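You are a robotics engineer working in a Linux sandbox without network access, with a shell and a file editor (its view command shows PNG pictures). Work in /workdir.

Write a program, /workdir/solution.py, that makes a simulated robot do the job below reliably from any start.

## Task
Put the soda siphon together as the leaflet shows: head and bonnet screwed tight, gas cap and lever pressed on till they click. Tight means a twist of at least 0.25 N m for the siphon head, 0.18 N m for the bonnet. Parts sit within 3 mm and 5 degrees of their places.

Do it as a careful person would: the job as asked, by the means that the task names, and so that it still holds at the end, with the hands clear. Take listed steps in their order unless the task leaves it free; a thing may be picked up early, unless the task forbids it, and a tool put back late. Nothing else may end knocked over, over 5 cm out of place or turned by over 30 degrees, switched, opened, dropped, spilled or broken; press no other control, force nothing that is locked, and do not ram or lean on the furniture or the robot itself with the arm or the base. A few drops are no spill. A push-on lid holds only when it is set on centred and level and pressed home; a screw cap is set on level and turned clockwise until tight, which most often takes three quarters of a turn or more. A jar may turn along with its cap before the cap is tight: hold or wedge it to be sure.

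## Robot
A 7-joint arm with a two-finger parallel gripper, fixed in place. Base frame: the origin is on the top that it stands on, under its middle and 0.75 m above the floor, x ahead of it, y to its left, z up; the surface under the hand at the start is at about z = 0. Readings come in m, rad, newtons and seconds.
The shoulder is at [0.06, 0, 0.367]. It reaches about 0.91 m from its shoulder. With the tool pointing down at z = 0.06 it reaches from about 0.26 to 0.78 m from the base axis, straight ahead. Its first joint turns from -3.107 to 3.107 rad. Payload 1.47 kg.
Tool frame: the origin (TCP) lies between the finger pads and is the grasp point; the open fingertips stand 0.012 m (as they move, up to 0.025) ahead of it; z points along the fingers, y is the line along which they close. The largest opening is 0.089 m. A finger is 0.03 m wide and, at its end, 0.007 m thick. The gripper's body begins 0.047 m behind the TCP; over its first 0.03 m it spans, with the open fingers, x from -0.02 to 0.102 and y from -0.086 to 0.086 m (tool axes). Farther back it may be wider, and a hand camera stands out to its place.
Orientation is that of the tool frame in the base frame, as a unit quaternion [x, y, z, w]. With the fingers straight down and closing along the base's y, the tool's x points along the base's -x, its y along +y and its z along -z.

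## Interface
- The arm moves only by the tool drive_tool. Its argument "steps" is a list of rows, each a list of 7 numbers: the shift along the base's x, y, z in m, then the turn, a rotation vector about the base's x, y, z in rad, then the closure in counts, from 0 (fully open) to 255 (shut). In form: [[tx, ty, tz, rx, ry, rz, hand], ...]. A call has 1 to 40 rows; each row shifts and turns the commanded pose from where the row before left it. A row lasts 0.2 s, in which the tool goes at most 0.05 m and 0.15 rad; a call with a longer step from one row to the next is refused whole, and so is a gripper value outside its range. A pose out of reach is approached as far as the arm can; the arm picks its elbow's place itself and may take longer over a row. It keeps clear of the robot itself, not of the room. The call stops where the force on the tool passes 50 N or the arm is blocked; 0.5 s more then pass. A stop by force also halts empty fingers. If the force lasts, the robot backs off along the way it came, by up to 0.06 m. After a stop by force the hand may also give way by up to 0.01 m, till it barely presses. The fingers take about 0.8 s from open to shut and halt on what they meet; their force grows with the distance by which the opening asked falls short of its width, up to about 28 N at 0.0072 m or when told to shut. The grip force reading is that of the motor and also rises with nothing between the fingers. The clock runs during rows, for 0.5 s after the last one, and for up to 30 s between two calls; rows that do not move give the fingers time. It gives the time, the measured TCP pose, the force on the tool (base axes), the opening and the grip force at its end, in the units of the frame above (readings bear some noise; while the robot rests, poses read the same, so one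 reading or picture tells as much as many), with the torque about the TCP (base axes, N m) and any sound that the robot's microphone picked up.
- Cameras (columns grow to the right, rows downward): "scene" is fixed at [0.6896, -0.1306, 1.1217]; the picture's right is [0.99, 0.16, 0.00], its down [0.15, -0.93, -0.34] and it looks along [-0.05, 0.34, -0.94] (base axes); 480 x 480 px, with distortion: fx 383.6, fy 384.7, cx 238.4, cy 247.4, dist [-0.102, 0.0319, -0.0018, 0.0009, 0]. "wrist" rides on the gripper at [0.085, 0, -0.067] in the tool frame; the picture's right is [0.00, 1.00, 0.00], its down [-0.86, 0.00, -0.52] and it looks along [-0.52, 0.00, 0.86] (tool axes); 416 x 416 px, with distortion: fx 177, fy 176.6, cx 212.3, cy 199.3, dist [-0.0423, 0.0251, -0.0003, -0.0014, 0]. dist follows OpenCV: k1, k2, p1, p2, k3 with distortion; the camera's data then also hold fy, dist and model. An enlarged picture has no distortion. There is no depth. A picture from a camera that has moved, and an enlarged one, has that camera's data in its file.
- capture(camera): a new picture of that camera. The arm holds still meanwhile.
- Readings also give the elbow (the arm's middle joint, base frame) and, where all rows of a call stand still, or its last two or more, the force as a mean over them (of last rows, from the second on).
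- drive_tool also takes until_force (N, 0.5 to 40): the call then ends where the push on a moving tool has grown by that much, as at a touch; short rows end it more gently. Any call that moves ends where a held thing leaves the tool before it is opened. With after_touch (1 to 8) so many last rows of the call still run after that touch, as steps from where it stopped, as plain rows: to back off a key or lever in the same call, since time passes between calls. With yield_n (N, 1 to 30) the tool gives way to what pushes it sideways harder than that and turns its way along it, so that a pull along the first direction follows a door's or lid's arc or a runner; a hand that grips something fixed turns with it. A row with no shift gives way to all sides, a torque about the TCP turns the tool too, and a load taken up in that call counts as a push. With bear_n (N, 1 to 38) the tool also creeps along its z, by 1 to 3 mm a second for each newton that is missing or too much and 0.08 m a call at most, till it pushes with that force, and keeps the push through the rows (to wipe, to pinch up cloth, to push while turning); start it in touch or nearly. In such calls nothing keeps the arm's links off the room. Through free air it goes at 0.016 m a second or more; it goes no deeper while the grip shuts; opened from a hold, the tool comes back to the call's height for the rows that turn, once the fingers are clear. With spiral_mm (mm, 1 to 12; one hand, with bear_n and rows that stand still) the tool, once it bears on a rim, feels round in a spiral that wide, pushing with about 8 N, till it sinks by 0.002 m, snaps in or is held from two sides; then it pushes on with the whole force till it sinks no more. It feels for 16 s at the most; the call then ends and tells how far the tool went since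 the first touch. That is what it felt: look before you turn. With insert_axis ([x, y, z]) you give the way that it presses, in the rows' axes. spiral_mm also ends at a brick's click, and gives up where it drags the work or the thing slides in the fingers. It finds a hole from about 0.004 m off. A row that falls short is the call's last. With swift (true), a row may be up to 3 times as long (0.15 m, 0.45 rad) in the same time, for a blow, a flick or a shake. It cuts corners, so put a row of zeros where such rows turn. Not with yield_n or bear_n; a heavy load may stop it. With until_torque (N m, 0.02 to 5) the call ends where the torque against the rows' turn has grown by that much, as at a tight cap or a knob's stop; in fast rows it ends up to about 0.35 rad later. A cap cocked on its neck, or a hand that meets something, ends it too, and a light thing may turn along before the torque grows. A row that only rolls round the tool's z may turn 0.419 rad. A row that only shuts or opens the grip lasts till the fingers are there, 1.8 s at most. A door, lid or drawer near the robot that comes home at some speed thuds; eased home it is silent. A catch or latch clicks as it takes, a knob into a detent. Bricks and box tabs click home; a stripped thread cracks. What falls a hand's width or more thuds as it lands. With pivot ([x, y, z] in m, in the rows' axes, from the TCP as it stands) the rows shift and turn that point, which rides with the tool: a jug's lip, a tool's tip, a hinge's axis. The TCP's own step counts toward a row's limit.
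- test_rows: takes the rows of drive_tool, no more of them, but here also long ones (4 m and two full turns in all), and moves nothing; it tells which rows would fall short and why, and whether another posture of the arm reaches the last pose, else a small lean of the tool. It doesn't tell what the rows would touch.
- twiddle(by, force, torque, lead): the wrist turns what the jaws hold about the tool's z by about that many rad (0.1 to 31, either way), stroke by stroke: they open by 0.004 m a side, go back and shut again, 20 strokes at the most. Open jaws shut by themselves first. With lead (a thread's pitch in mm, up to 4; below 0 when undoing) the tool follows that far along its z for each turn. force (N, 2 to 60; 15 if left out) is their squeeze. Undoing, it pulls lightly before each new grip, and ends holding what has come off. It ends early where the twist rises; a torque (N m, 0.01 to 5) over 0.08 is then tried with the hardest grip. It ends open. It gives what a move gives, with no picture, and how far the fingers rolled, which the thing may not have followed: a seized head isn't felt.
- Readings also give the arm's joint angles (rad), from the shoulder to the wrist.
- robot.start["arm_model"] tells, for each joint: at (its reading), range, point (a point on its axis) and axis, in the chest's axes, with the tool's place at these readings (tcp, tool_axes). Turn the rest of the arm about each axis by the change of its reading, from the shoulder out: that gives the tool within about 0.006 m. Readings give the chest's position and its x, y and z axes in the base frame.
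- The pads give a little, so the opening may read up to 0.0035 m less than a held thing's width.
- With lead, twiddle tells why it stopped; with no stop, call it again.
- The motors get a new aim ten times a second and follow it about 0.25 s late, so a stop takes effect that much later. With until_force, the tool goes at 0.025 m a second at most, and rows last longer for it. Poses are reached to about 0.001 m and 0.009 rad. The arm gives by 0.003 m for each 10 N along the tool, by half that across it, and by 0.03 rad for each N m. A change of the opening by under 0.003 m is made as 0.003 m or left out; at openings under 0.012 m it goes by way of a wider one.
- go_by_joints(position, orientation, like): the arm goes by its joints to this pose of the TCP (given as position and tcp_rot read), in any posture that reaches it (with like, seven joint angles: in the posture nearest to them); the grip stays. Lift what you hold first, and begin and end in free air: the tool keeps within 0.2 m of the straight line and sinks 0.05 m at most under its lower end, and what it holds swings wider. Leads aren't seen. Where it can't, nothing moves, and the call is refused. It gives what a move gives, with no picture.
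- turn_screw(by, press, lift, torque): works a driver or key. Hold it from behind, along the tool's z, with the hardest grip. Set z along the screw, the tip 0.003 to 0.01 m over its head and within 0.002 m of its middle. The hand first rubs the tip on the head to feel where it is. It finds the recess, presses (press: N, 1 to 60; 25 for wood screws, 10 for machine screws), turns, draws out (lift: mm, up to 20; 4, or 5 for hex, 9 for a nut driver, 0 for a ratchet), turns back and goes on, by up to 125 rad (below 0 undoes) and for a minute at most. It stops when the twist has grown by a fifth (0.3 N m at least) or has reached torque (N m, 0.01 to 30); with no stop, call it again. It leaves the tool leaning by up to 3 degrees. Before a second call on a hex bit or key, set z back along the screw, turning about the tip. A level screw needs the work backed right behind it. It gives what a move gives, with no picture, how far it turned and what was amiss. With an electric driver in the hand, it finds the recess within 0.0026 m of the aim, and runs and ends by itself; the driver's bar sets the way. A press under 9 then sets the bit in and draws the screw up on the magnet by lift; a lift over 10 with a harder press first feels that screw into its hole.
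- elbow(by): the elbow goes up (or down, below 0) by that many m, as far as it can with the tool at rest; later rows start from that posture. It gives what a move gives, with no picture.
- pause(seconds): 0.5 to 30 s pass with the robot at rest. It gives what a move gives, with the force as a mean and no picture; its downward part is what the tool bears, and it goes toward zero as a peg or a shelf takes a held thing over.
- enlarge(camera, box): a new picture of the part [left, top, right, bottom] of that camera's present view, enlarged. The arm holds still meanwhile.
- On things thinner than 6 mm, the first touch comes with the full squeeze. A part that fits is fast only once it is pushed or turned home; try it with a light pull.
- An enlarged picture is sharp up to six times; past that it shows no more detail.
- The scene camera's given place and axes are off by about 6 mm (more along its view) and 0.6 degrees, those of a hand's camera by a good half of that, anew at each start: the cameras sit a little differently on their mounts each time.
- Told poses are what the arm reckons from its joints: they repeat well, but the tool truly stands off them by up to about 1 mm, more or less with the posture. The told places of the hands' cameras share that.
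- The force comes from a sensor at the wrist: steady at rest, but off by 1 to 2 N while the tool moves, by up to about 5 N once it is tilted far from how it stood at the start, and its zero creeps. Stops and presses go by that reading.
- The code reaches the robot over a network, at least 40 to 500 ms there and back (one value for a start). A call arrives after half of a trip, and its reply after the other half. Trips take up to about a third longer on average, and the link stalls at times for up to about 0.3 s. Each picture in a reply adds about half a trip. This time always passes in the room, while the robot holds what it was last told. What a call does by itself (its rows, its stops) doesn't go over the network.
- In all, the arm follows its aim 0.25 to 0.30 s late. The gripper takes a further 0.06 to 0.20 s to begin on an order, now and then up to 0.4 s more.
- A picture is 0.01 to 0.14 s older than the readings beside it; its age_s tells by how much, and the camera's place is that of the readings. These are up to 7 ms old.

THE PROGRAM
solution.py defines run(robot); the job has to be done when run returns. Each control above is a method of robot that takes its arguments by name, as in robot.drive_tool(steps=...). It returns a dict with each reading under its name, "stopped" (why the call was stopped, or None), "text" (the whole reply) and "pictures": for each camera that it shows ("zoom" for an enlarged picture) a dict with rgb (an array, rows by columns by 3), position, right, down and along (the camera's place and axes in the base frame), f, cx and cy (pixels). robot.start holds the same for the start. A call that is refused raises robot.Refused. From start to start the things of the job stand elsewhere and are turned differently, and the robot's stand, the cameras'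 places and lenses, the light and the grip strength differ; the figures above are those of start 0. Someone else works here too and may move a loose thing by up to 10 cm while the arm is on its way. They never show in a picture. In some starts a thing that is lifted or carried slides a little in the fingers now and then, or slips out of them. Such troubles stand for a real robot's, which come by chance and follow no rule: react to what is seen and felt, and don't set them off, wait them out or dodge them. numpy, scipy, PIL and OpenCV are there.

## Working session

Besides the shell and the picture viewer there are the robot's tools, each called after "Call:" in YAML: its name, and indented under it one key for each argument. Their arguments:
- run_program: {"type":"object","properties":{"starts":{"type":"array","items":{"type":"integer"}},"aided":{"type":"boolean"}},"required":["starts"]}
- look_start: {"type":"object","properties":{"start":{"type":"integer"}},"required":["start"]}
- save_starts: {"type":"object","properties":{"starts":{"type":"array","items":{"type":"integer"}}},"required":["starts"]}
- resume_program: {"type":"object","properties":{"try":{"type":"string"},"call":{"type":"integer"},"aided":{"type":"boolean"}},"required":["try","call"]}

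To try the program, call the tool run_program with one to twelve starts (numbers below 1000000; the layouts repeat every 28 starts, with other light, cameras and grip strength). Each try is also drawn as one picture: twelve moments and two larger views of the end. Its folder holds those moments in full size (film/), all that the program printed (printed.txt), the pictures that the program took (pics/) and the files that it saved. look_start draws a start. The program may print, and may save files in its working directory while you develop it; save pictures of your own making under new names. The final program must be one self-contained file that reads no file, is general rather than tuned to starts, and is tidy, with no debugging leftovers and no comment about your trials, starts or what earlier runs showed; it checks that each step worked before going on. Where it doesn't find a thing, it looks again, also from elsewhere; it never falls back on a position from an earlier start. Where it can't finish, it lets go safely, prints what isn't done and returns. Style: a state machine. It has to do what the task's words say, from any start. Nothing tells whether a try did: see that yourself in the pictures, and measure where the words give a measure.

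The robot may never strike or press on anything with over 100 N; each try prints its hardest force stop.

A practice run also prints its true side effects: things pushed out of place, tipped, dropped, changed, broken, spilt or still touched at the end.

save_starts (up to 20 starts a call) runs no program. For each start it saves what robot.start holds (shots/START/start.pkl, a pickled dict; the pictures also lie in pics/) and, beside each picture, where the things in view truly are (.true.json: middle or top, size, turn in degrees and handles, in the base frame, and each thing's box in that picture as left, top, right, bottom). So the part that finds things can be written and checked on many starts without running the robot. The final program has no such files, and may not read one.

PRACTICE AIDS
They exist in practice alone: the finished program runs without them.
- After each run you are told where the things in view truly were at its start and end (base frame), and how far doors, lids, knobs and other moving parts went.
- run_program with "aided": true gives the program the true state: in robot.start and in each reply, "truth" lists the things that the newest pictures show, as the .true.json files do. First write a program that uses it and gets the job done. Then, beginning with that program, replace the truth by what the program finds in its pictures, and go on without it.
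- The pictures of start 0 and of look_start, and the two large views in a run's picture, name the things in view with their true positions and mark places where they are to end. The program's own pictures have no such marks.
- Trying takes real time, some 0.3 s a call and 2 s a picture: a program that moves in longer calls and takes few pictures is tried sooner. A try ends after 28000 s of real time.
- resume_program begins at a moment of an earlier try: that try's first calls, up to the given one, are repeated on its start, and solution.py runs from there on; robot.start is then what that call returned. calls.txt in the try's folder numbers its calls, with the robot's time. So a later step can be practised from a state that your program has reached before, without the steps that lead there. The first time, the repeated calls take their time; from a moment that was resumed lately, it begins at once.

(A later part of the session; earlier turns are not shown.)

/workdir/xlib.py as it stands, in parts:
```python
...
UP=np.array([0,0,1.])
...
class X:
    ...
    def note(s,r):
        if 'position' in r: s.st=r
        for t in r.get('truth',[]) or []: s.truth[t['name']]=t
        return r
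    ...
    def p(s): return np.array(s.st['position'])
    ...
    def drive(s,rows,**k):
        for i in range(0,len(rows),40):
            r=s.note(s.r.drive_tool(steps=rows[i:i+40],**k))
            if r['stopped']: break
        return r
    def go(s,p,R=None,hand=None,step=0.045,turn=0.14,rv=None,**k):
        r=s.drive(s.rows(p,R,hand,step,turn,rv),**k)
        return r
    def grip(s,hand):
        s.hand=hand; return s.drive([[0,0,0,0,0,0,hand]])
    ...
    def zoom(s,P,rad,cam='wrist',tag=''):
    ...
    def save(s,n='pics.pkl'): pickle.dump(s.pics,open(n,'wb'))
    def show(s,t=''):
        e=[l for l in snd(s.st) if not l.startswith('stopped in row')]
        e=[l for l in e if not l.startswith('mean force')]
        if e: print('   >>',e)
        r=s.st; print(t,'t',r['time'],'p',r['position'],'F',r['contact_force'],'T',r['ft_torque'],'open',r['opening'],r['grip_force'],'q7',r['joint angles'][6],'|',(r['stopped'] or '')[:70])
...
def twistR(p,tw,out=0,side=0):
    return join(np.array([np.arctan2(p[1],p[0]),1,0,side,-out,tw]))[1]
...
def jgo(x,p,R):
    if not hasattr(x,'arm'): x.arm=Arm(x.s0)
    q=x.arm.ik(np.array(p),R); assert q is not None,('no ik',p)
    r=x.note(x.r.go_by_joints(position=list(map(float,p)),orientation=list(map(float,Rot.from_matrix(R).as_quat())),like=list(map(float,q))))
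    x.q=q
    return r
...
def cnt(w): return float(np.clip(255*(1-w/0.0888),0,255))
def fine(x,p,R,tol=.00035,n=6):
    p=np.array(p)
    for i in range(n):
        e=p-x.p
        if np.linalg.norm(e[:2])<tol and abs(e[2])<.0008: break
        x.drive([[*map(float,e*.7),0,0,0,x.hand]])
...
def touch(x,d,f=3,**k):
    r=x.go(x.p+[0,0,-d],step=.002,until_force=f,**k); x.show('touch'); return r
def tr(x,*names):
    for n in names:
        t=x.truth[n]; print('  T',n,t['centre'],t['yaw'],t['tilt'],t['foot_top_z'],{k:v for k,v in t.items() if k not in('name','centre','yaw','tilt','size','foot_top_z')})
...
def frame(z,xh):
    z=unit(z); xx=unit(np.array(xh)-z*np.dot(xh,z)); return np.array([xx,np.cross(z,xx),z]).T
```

View /workdir/v/a.png

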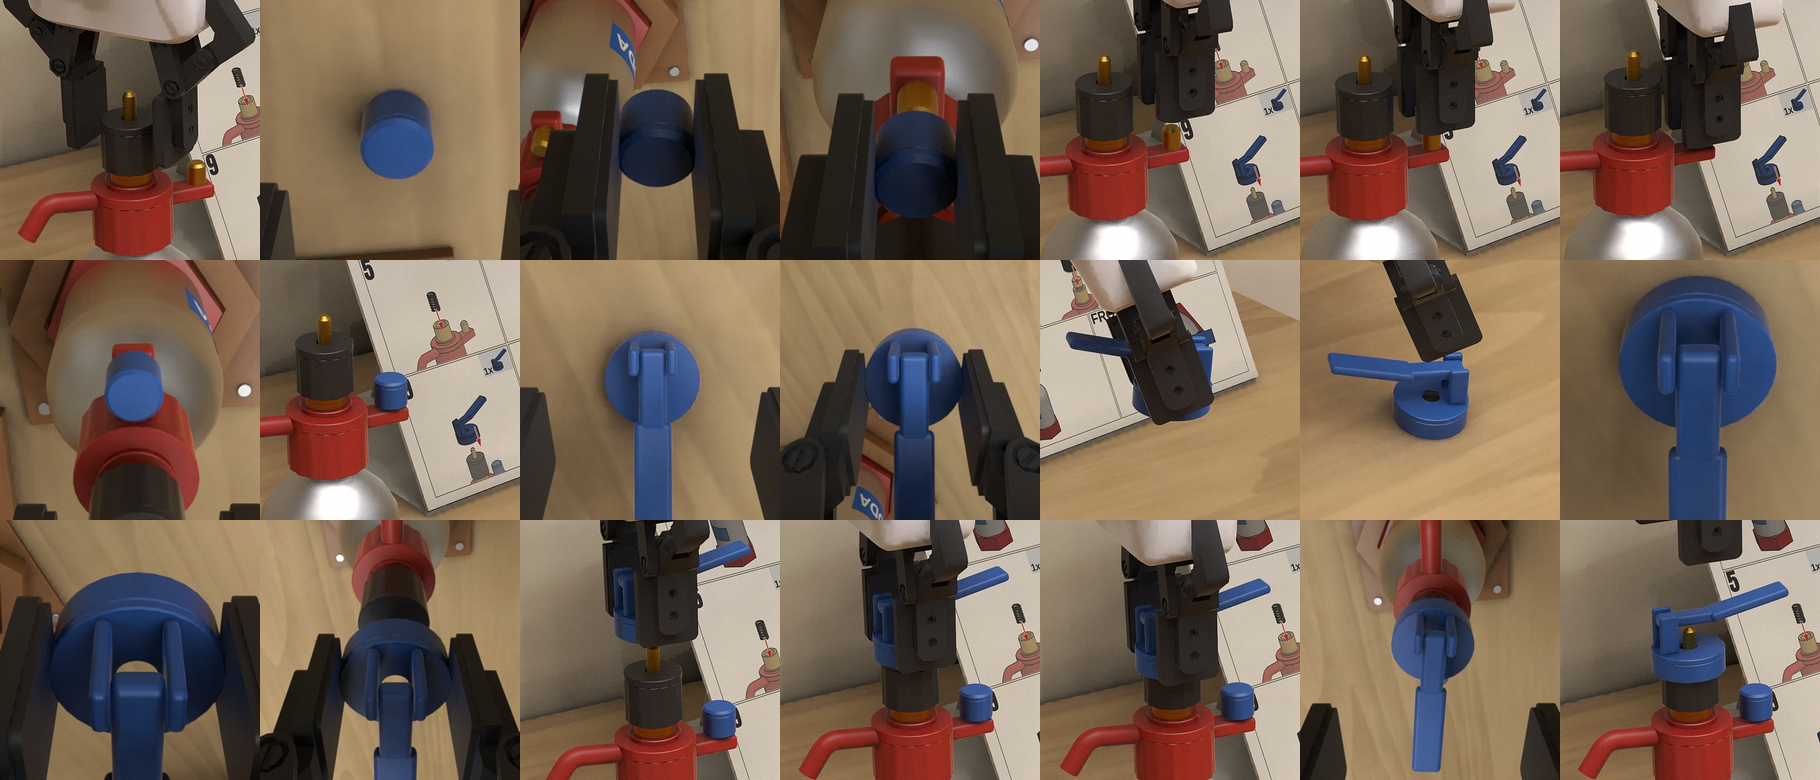

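```bash
cd /workdir
tail -4 runs/013_start3/calls.txt; cat > e12.py <<'E'
def press(x,n,lean):
    F0=np.array(x.st['contact_force']); d=np.zeros(2)
    for i in range(n):
        x.drive([[*map(float,d/2),-.001,0,0,0,x.hand]]*2+[[0]*6+[x.hand]]*2); x.show('press')
        F=np.array(x.st['contact_force'])-F0; d=.00015*(F[:2]-lean*(F[2]+3))+np.array([-.8,-.55])*.00015
        if x.st['stopped'] or x.st['contact_force'][2]>44 or 'click' in x.st['text']: break
def run(robot):
    x=X(robot,3,0); B=np.array([.4505,.2953,.209]); x.note(robot.pause(seconds=.5))
    a=np.radians(-5); Xd=np.array([np.cos(a),np.sin(a),0]); S=B+Xd*.038; S[2]=.198
    R=x.R; x.grip(cnt(.02)); fine(x,B+[0,0,.055],R); touch(x,.02,3); press(x,20,np.zeros(2)); x.zoom(B+[0,0,.02],.05,'scene'); x.go([*x.p[:2],.31]); x.zoom(B+[0,0,.02],.05,'scene'); tr(x,'soda lever','gas cap','bonnet','valve pin')
    x.save()
E
cat xlib.py e12.py > solution.py
```

```text
424 635.7 s drive_tool
425 636.8 s drive_tool
426 637.1 s enlarge
427 637.5 s enlarge
```

Call:
resume_program:
  try: "013_start3"
  call: 425
  aided: true

```text
start 3: the program ran to its end; ended at 675 s after 27 calls; force stops 0; side effects: none; picture: runs/014_start3/film.png
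truly, at the start (base frame, m): riser tube middle [0.256, 0.459, 0.101], turned -6.0 degrees; neck seal middle [0.499, 0.179, 0.004], turned 87.0 degrees; valve spring middle [0.456, 0.197, 0.011], turned 117.0 degrees; valve pin middle [0.335, 0.212, 0.021], turned -62.0 degrees; siphon head middle [0.643, 0.377, 0.02], turned 133.0 degrees; bonnet middle [0.589, 0.176, 0.014], turned 131.0 degrees; gas cap middle [0.57, 0.231, 0.008], turned 82.0 degrees; soda lever middle [0.735, 0.252, 0.02], turned 65.0 degrees; siphon bottle middle [0.45, 0.295, 0.088], turned 0.0 degrees; peg board middle [0.309, 0.439, 0.084], turned -6.0 degrees
truly, at the end (base frame, m): valve pin middle [0.451, 0.295, 0.22], turned -61.0 degrees; siphon head middle [0.441, 0.296, 0.182], turned -96.0 degrees; bonnet middle [0.45, 0.295, 0.212], turned -81.0 degrees; gas cap middle [0.488, 0.291, 0.19], turned 86.0 degrees; soda lever middle [0.468, 0.292, 0.236], turned -99.0 degrees; siphon bottle middle [0.45, 0.295, 0.088], turned 0.0 degrees; peg board middle [0.309, 0.438, 0.084], turned -5.0 degrees
touch t 646.5 p [0.4505, 0.295, 0.2554] F [0.6, 0.2, 0.5] T [-0.05, 0.13, 0.0] open 0.02 0.0 q7 -2.374 | stopped in row 6: the force on the tool changed by as much as was aske
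press t 648.0 p [0.451, 0.2954, 0.2553] F [-0.1, -0.4, 3.6] T [-0.08, 0.14, 0.0] open 0.02 0.1 q7 -2.374 | 
press t 649.6 p [0.4511, 0.2952, 0.2554] F [-0.8, -0.3, 6.7] T [-0.09, 0.19, 0.01] open 0.02 0.1 q7 -2.374 | 
press t 651.2 p [0.4512, 0.2954, 0.2553] F [-1.2, -1.6, 9.9] T [-0.14, 0.2, 0.01] open 0.0204 0.1 q7 -2.372 | 
press t 652.8 p [0.4511, 0.2954, 0.2553] F [-1.2, -1.3, 12.5] T [-0.16, 0.23, 0.01] open 0.0204 0.6 q7 -2.374 | 
press t 654.4 p [0.4513, 0.2956, 0.2552] F [-2.4, -2.2, 16.0] T [-0.19, 0.29, 0.0] open 0.0208 1.1 q7 -2.372 | 
press t 656.0 p [0.4513, 0.2955, 0.2552] F [-2.9, -1.8, 18.8] T [-0.21, 0.31, 0.0] open 0.0208 1.7 q7 -2.374 | 
press t 657.5 p [0.4511, 0.2954, 0.2551] F [-1.3, -1.6, 21.2] T [-0.19, 0.27, 0.0] open 0.0208 1.3 q7 -2.372 | 
   >> ['heard: snap']
press t 659.6 p [0.4511, 0.2956, 0.2538] F [-3.3, -1.5, 22.6] T [-0.2, 0.44, -0.01] open 0.0212 1.9 q7 -2.374 | 
press t 661.2 p [0.4509, 0.2956, 0.2542] F [-1.3, -0.8, 25.2] T [-0.24, 0.43, -0.01] open 0.0172 4.1 q7 -2.372 | 
press t 662.9 p [0.451, 0.2957, 0.2542] F [-2.6, -2.2, 28.9] T [-0.33, 0.45, -0.01] open 0.0172 3.6 q7 -2.37 | 
press t 664.4 p [0.4509, 0.2956, 0.2542] F [-2.9, -1.7, 31.8] T [-0.32, 0.51, -0.02] open 0.0172 3.8 q7 -2.372 | 
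press t 666.0 p [0.4508, 0.2956, 0.2542] F [-2.0, -1.8, 34.3] T [-0.34, 0.54, 0.0] open 0.0172 3.8 q7 -2.37 | 
press t 667.6 p [0.4509, 0.2956, 0.2541] F [-3.0, -2.6, 37.7] T [-0.38, 0.56, -0.01] open 0.0172 3.9 q7 -2.37 | 
press t 669.2 p [0.4509, 0.2955, 0.2541] F [-3.9, -2.5, 40.7] T [-0.38, 0.61, -0.02] open 0.0176 4.3 q7 -2.372 | 
press t 670.8 p [0.4508, 0.2953, 0.2541] F [-2.2, -2.4, 41.3] T [-0.35, 0.62, 0.0] open 0.0176 4.4 q7 -2.372 | 
press t 672.4 p [0.4508, 0.2953, 0.2541] F [-3.5, -3.5, 45.1] T [-0.42, 0.68, -0.01] open 0.018 5.4 q7 -2.372 | 
  T soda lever [0.468, 0.292, 0.236] -99.0 0 [0.216, 0.257] {}
  T gas cap [0.488, 0.291, 0.19] 86.0 0 [0.182, 0.198] {}
  T bonnet [0.45, 0.295, 0.212] -81.0 0 [0.199, 0.226] {}
  T valve pin [0.451, 0.295, 0.22] -61.0 0 [0.199, 0.241] {}
```

```bash
cd /workdir
cat > e13.py <<'E'
def press(x,n,lean):
    F0=np.array(x.st['contact_force']); d=np.zeros(2)
    for i in range(n):
        x.drive([[*map(float,d/2),-.001,0,0,0,x.hand]]*2+[[0]*6+[x.hand]]*2); x.show('press')
        F=np.array(x.st['contact_force'])-F0; d=.00015*(F[:2]-lean*(F[2]+3))+np.array([-.8,-.55])*.00015
        if x.st['stopped'] or x.st['contact_force'][2]>44 or 'heard' in x.st: break
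def run(robot):
    x=X(robot,3,0); B=np.array([.4505,.2953,.209]); x.note(robot.pause(seconds=.5))
    a=np.radians(-5); Xd=np.array([np.cos(a),np.sin(a),0]); S=B+Xd*.038; S[2]=.198
    R=x.R; x.grip(cnt(.06)); x.go(B+[0,0,.036],R); x.grip(255); x.go(B+[0,0,.09]); x.go([.55,.08,.3]); x.go([.55,.08,.035]); touch(x,.015); x.grip(cnt(.06)); x.go([.55,.08,.3]); 
    R=frame(-UP,Xd); jgo(x,S+Xd*.003+[0,0,.08],R); x.grip(cnt(.003)); fine(x,S+Xd*.003+[0,0,.035],R); x.zoom(S,.04,'scene'); touch(x,.02,2); press(x,20,Xd[:2]*.15); x.zoom(S,.04,'scene'); x.go([*x.p[:2],.3]); x.zoom(S,.04,'scene'); tr(x,'gas cap','siphon head','siphon bottle')
    R=twistR(B,0); x.hand=cnt(.045); jgo(x,B+[0,0,.07],R); x.grip(cnt(.045)); fine(x,B+[0,0,.05],R); x.go(B+[0,0,.022]); x.grip(255); x.show('grip')
    for i in range(12):
        x.drive([[0,0,0,0,0,-.03,255]]+[[0]*6+[255]]*2); x.show('more')
    x.grip(cnt(.045)); x.go(B+[0,0,.07]); x.zoom(S,.06,'scene'); tr(x,'bonnet','siphon head','siphon bottle')
    x.save()
E
cat xlib.py e13.py > solution.py
```

```text
(no output)
```

Call:
resume_program:
  try: "013_start3"
  call: 425
  aided: true

```text
start 3: the program ran to its end; ended at 718 s after 57 calls; force stops 0; side effects: none; picture: runs/015_start3/film.png
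truly, at the start (base frame, m): riser tube middle [0.256, 0.459, 0.101], turned -6.0 degrees; neck seal middle [0.499, 0.179, 0.004], turned 87.0 degrees; valve spring middle [0.456, 0.197, 0.011], turned 117.0 degrees; valve pin middle [0.335, 0.212, 0.021], turned -62.0 degrees; siphon head middle [0.643, 0.377, 0.02], turned 133.0 degrees; bonnet middle [0.589, 0.176, 0.014], turned 131.0 degrees; gas cap middle [0.57, 0.231, 0.008], turned 82.0 degrees; soda lever middle [0.735, 0.252, 0.02], turned 65.0 degrees; siphon bottle middle [0.45, 0.295, 0.088], turned 0.0 degrees; peg board middle [0.309, 0.439, 0.084], turned -6.0 degrees
truly, at the end (base frame, m): valve pin middle [0.451, 0.295, 0.22], turned -67.0 degrees; siphon head middle [0.441, 0.297, 0.182], turned -101.0 degrees; bonnet middle [0.45, 0.295, 0.212], turned -90.0 degrees; gas cap middle [0.487, 0.288, 0.189], turned 89.0 degrees; soda lever middle [0.568, 0.077, 0.02], turned -100.0 degrees; siphon bottle middle [0.45, 0.295, 0.088], turned -2.0 degrees; peg board middle [0.309, 0.438, 0.084], turned -5.0 degrees
 0.02] open 0.0 22.7 q7 0.695 | 
press t 677.0 p [0.4919, 0.2923, 0.2217] F [-0.9, -1.8, 13.9] T [-0.13, 0.23, 0.01] open 0.0 21.9 q7 0.696 | 
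press t 678.5 p [0.4918, 0.2923, 0.2216] F [-1.1, -1.5, 16.8] T [-0.13, 0.25, 0.01] open 0.0 22.3 q7 0.695 | 
press t 680.1 p [0.4915, 0.2924, 0.2216] F [-0.7, -1.5, 19.2] T [-0.13, 0.23, 0.01] open 0.0 22.2 q7 0.696 | 
press t 681.7 p [0.4913, 0.2923, 0.2215] F [-0.5, -1.0, 21.7] T [-0.11, 0.24, 0.01] open 0.0 21.7 q7 0.696 | 
press t 683.2 p [0.4915, 0.2926, 0.2213] F [-1.4, -1.7, 24.7] T [-0.11, 0.26, 0.01] open 0.0 21.6 q7 0.696 | 
   >> ['heard: snap']
press t 684.8 p [0.491, 0.2924, 0.2204] F [-0.7, -2.0, 26.1] T [-0.12, 0.27, 0.04] open 0.0 22.2 q7 0.696 | 
  T gas cap [0.488, 0.291, 0.189] 95.0 0 [0.181, 0.197] {}
  T siphon head [0.441, 0.295, 0.182] -95.0 0 [0.155, 0.209] {}
  T siphon bottle [0.45, 0.294, 0.088] 0.0 0 [0.005, 0.171] {}
grip t 698.1 p [0.4502, 0.2947, 0.2318] F [1.3, -0.3, 0.4] T [-0.08, 0.13, -0.01] open 0.0308 28.0 q7 0.072 | 
more t 699.5 p [0.4498, 0.2948, 0.2318] F [0.1, 0.0, -0.1] T [-0.02, 0.19, 0.12] open 0.0308 28.1 q7 0.093 | 
more t 700.9 p [0.4501, 0.295, 0.2317] F [0.8, 0.6, -0.1] T [-0.07, 0.14, 0.16] open 0.0308 28.5 q7 0.124 | 
more t 702.3 p [0.4501, 0.295, 0.2317] F [0.9, 0.3, 0.0] T [-0.05, 0.15, 0.21] open 0.0308 28.0 q7 0.154 | 
more t 703.7 p [0.4501, 0.295, 0.2317] F [1.0, 0.3, 0.1] T [-0.08, 0.13, 0.2] open 0.0308 28.1 q7 0.178 | 
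more t 705.0 p [0.4502, 0.295, 0.2317] F [1.2, 0.4, -0.1] T [-0.03, 0.19, 0.17] open 0.0308 27.6 q7 0.209 | 
more t 706.4 p [0.4502, 0.295, 0.2317] F [1.2, 0.2, 0.2] T [-0.09, 0.15, 0.2] open 0.0308 27.9 q7 0.244 | 
more t 708.0 p [0.4502, 0.295, 0.2317] F [1.1, 0.4, 0.0] T [-0.11, 0.13, 0.21] open 0.0308 28.1 q7 0.269 | 
more t 709.3 p [0.4502, 0.2951, 0.2317] F [1.0, 0.3, 0.2] T [-0.02, 0.15, 0.19] open 0.0308 27.7 q7 0.304 | 
more t 710.7 p [0.4502, 0.2951, 0.2317] F [1.2, 0.3, 0.0] T [-0.02, 0.22, 0.15] open 0.0308 28.6 q7 0.337 | 
more t 712.1 p [0.4503, 0.2951, 0.2317] F [1.3, 0.2, 0.3] T [-0.05, 0.18, 0.17] open 0.0308 27.9 q7 0.358 | 
more t 713.6 p [0.4503, 0.2951, 0.2317] F [1.4, 0.1, 0.1] T [-0.11, 0.14, 0.2] open 0.0304 28.1 q7 0.387 | 
more t 714.9 p [0.4503, 0.2951, 0.2317] F [0.8, 0.5, 0.0] T [-0.03, 0.15, 0.24] open 0.0304 27.8 q7 0.417 | 
  T bonnet [0.45, 0.295, 0.212] -90.0 0 [0.199, 0.226] {}
  T siphon head [0.441, 0.297, 0.182] -101.0 0 [0.155, 0.209] {}
  T siphon bottle [0.45, 0.295, 0.088] -2.0 0 [0.005, 0.171] {}
```

```bash
cd /workdir; D=$(ls -d runs/* | tail -1); head -4 $D/printed.txt | cut -c1-150
```

```text
touch t 649.5 p [0.5503, 0.0798, 0.0272] F [0.8, 0.6, 0.0] T [-0.09, 0.14, 0.01] open 0.0388 28.0 q7 -2.794 | stopped in row 6: the force on the tool 
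touch t 668.9 p [0.491, 0.2917, 0.2225] F [0.7, 0.3, 0.5] T [-0.05, 0.13, 0.01] open 0.0016 0.0 q7 0.695 | stopped in row 7: the force on the tool cha
press t 670.5 p [0.4914, 0.2919, 0.2221] F [0.5, 0.1, 2.8] T [-0.07, 0.17, 0.01] open 0.0 22.4 q7 0.695 | 
press t 672.2 p [0.4917, 0.292, 0.2219] F [-0.8, -0.2, 6.5] T [-0.07, 0.19, 0.0] open 0.0 21.8 q7 0.693 | 
```

```bash
cd /workdir
cat > e14.py <<'E'
def yaws(x,B):
    x.zoom(B,.12,'scene'); print('   yaws',[x.truth[n]['yaw'] for n in('bonnet','siphon head','siphon bottle')],x.truth['bonnet']['foot_top_z'])
def run(robot):
    x=X(robot,3,0); B=np.array([.4505,.2953,.209]); x.note(robot.pause(seconds=.5))
    R=x.R; x.grip(cnt(.06)); x.go(B+[0,0,.036],R); x.grip(255); x.go(B+[0,0,.09]); x.go([.55,.08,.3]); x.go([.55,.08,.035]); touch(x,.015); x.grip(cnt(.06)); x.go([.55,.08,.3]); 
    R=twistR(B,-1.5); x.hand=cnt(.045); jgo(x,B+[0,0,.07],R); x.grip(cnt(.045)); fine(x,B+[0,0,.05],R); x.go(B+[0,0,.02]); x.grip(255); x.show('grip'); yaws(x,B)
    for sg,T in ((1,.1),(1,.15),(1,.2),(-1,.25),(-1,.3),(-1,.4),(1,.2),(1,.3),(-1,.5),(-1,.7),(-1,1.)):
        x.drive([[0,0,0,0,0,sg*.04,255]]*(5 if sg>0 else 15),until_torque=T); x.show((sg,T)); yaws(x,B)
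    x.save()
E
cat xlib.py e14.py > solution.py
```

```text
(no output)
```

Call:
resume_program:
  try: "013_start3"
  call: 425
  aided: true

```text
start 3: the program ran to its end; ended at 700 s after 43 calls; force stops 0; side effects: sif bonnet is still touched; picture: runs/016_start3/film.png
truly, at the start (base frame, m): riser tube middle [0.256, 0.459, 0.101], turned -6.0 degrees; neck seal middle [0.499, 0.179, 0.004], turned 87.0 degrees; valve spring middle [0.456, 0.197, 0.011], turned 117.0 degrees; valve pin middle [0.335, 0.212, 0.021], turned -62.0 degrees; siphon head middle [0.643, 0.377, 0.02], turned 133.0 degrees; bonnet middle [0.589, 0.176, 0.014], turned 131.0 degrees; gas cap middle [0.57, 0.231, 0.008], turned 82.0 degrees; soda lever middle [0.735, 0.252, 0.02], turned 65.0 degrees; siphon bottle middle [0.45, 0.295, 0.088], turned 0.0 degrees; peg board middle [0.309, 0.439, 0.084], turned -6.0 degrees
truly, at the end (base frame, m): valve pin middle [0.45, 0.295, 0.22], turned -72.0 degrees; siphon head middle [0.441, 0.297, 0.182], turned -104.0 degrees; bonnet middle [0.449, 0.295, 0.212], turned -104.0 degrees; gas cap middle [0.486, 0.286, 0.19], turned 87.0 degrees; soda lever middle [0.568, 0.077, 0.02], turned -100.0 degrees; siphon bottle middle [0.45, 0.295, 0.088], turned -2.0 degrees; peg board middle [0.309, 0.438, 0.084], turned -5.0 degrees
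4, 0.01] open 0.0388 28.0 q7 -2.794 | stopped in row 6: the force on the tool changed by as much as was aske
grip t 666.5 p [0.4501, 0.2956, 0.2296] F [0.0, -0.1, 0.0] T [-0.06, 0.14, 0.0] open 0.0308 27.5 q7 -1.429 | 
   yaws [-80.0, -95.0, 1.0] [0.199, 0.226]
(1, 0.1) t 668.1 p [0.4501, 0.2954, 0.2296] F [0.5, 0.6, 0.0] T [-0.09, 0.12, 0.05] open 0.0308 27.5 q7 -1.449 | stopped in row 3: the torque grew by the amount asked; the commanded p
   yaws [-79.0, -94.0, 0.0] [0.199, 0.226]
(1, 0.15) t 670.7 p [0.4503, 0.2951, 0.2298] F [0.8, 0.1, 0.1] T [-0.07, 0.14, -0.03] open 0.0308 27.8 q7 -1.637 | 
   yaws [-68.0, -83.0, 1.0] [0.199, 0.226]
(1, 0.2) t 672.9 p [0.4502, 0.2951, 0.2299] F [0.3, 0.3, -0.1] T [-0.07, 0.11, 0.0] open 0.0308 28.0 q7 -1.834 | 
   yaws [-57.0, -72.0, 1.0] [0.199, 0.226]
(-1, 0.25) t 676.8 p [0.4502, 0.2952, 0.2297] F [1.0, 0.2, 0.0] T [-0.07, 0.16, -0.06] open 0.0308 28.0 q7 -1.382 | stopped in row 13: the torque grew by the amount asked; the commanded 
   yaws [-82.0, -97.0, -1.0] [0.199, 0.226]
(-1, 0.3) t 679.1 p [0.4498, 0.2955, 0.2297] F [0.8, 0.7, 0.1] T [-0.07, 0.17, -0.05] open 0.0308 27.8 q7 -1.288 | stopped in row 4: the torque grew by the amount asked; the commanded p
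   yaws [-84.0, -98.0, -2.0] [0.199, 0.226]
(-1, 0.4) t 680.8 p [0.4499, 0.2955, 0.2297] F [1.0, 0.2, 0.0] T [-0.06, 0.13, 0.02] open 0.0304 28.1 q7 -1.26 | stopped in row 3: the torque grew by the amount asked; the commanded p
   yaws [-83.0, -98.0, 0.0] [0.199, 0.226]
(1, 0.2) t 682.6 p [0.4497, 0.296, 0.2297] F [1.0, 0.6, -0.1] T [-0.06, 0.12, 0.07] open 0.0304 27.7 q7 -1.314 | stopped in row 3: the torque grew by the amount asked; the commanded p
   yaws [-80.0, -95.0, 1.0] [0.199, 0.226]
(1, 0.3) t 685.2 p [0.4493, 0.2959, 0.2298] F [0.5, 0.4, 0.0] T [-0.06, 0.15, -0.03] open 0.0304 27.9 q7 -1.504 | 
   yaws [-69.0, -84.0, 2.0] [0.199, 0.226]
(-1, 0.5) t 689.2 p [0.4498, 0.2963, 0.2297] F [0.7, 0.3, 0.2] T [-0.08, 0.16, -0.04] open 0.0304 28.0 q7 -1.145 | stopped in row 11: the torque grew by the amount asked; the commanded 
   yaws [-89.0, -99.0, -1.0] [0.199, 0.226]
(-1, 0.7) t 693.9 p [0.45, 0.2973, 0.2294] F [0.6, 0.8, 0.4] T [-0.07, 0.14, -0.02] open 0.0308 27.7 q7 -0.881 | stopped in row 8: the torque grew by the amount asked; the commanded p
   yaws [-100.0, -102.0, -1.0] [0.199, 0.226]
(-1, 1.0) t 699.2 p [0.4507, 0.2969, 0.2295] F [3.3, 0.0, -0.1] T [-0.08, 0.13, 0.35] open 0.0308 27.8 q7 -0.291 | 
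   yaws [-104.0, -104.0, -2.0] [0.199, 0.226]
```

```bash
cd /workdir; D=$(ls -d runs/* | tail -1); head -5 $D/printed.txt | cut -c1-150
```

```text
touch t 649.5 p [0.5503, 0.0798, 0.0272] F [0.8, 0.6, 0.0] T [-0.09, 0.14, 0.01] open 0.0388 28.0 q7 -2.794 | stopped in row 6: the force on the tool 
grip t 666.5 p [0.4501, 0.2956, 0.2296] F [0.0, -0.1, 0.0] T [-0.06, 0.14, 0.0] open 0.0308 27.5 q7 -1.429 | 
   yaws [-80.0, -95.0, 1.0] [0.199, 0.226]
(1, 0.1) t 668.1 p [0.4501, 0.2954, 0.2296] F [0.5, 0.6, 0.0] T [-0.09, 0.12, 0.05] open 0.0308 27.5 q7 -1.449 | stopped in row 3: the torque grew by 
   yaws [-79.0, -94.0, 0.0] [0.199, 0.226]
```

```bash
cd /workdir && ls -la
```

```text
total 128
drwxr-xr-x  7 agent agent 4096 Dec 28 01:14 .
drwxr-xr-x 22 root  root  4096 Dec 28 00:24 ..
-rw-r--r--  1 agent agent  720 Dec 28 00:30 e1.py
-rw-r--r--  1 agent agent 1734 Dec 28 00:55 e10.py
-rw-r--r--  1 agent agent 2602 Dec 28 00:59 e11.py
-rw-r--r--  1 agent agent  817 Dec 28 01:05 e12.py
-rw-r--r--  1 agent agent 1389 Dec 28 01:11 e13.py
-rw-r--r--  1 agent agent  822 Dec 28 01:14 e14.py
-rw-r--r--  1 agent agent  933 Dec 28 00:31 e2.py
-rw-r--r--  1 agent agent 1074 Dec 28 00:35 e3.py
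-rw-r--r--  1 agent agent 1247 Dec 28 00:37 e4.py
-rw-r--r--  1 agent agent  797 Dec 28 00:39 e5.py
-rw-r--r--  1 agent agent 1435 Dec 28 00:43 e6.py
-rw-r--r--  1 agent agent 1283 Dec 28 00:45 e7.py
-rw-r--r--  1 agent agent  761 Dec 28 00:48 e8.py
-rw-r--r--  1 agent agent  829 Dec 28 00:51 e9.py
-rw-r--r--  1 agent agent  930 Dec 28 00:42 g1.py
-rw-r--r--  1 agent agent 4270 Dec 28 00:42 geo.py
-rw-r--r--  1 agent agent  584 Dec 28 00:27 mont.py
drwxr-xr-x  2 agent agent 4096 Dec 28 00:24 pics
-rw-r--r--  1 agent agent  352 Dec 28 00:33 pm.py
drwxr-xr-x 17 agent agent 4096 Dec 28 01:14 runs
drwxr-xr-x 22 agent agent 4096 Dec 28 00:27 shots
-rw-r--r--  1 agent agent 8164 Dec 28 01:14 solution.py
drwxr-xr-x  3 agent agent 4096 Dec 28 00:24 start0
drwxr-xr-x  2 agent agent 4096 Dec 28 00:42 v
-rw-r--r--  1 agent agent 7342 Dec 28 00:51 xlib.py
```

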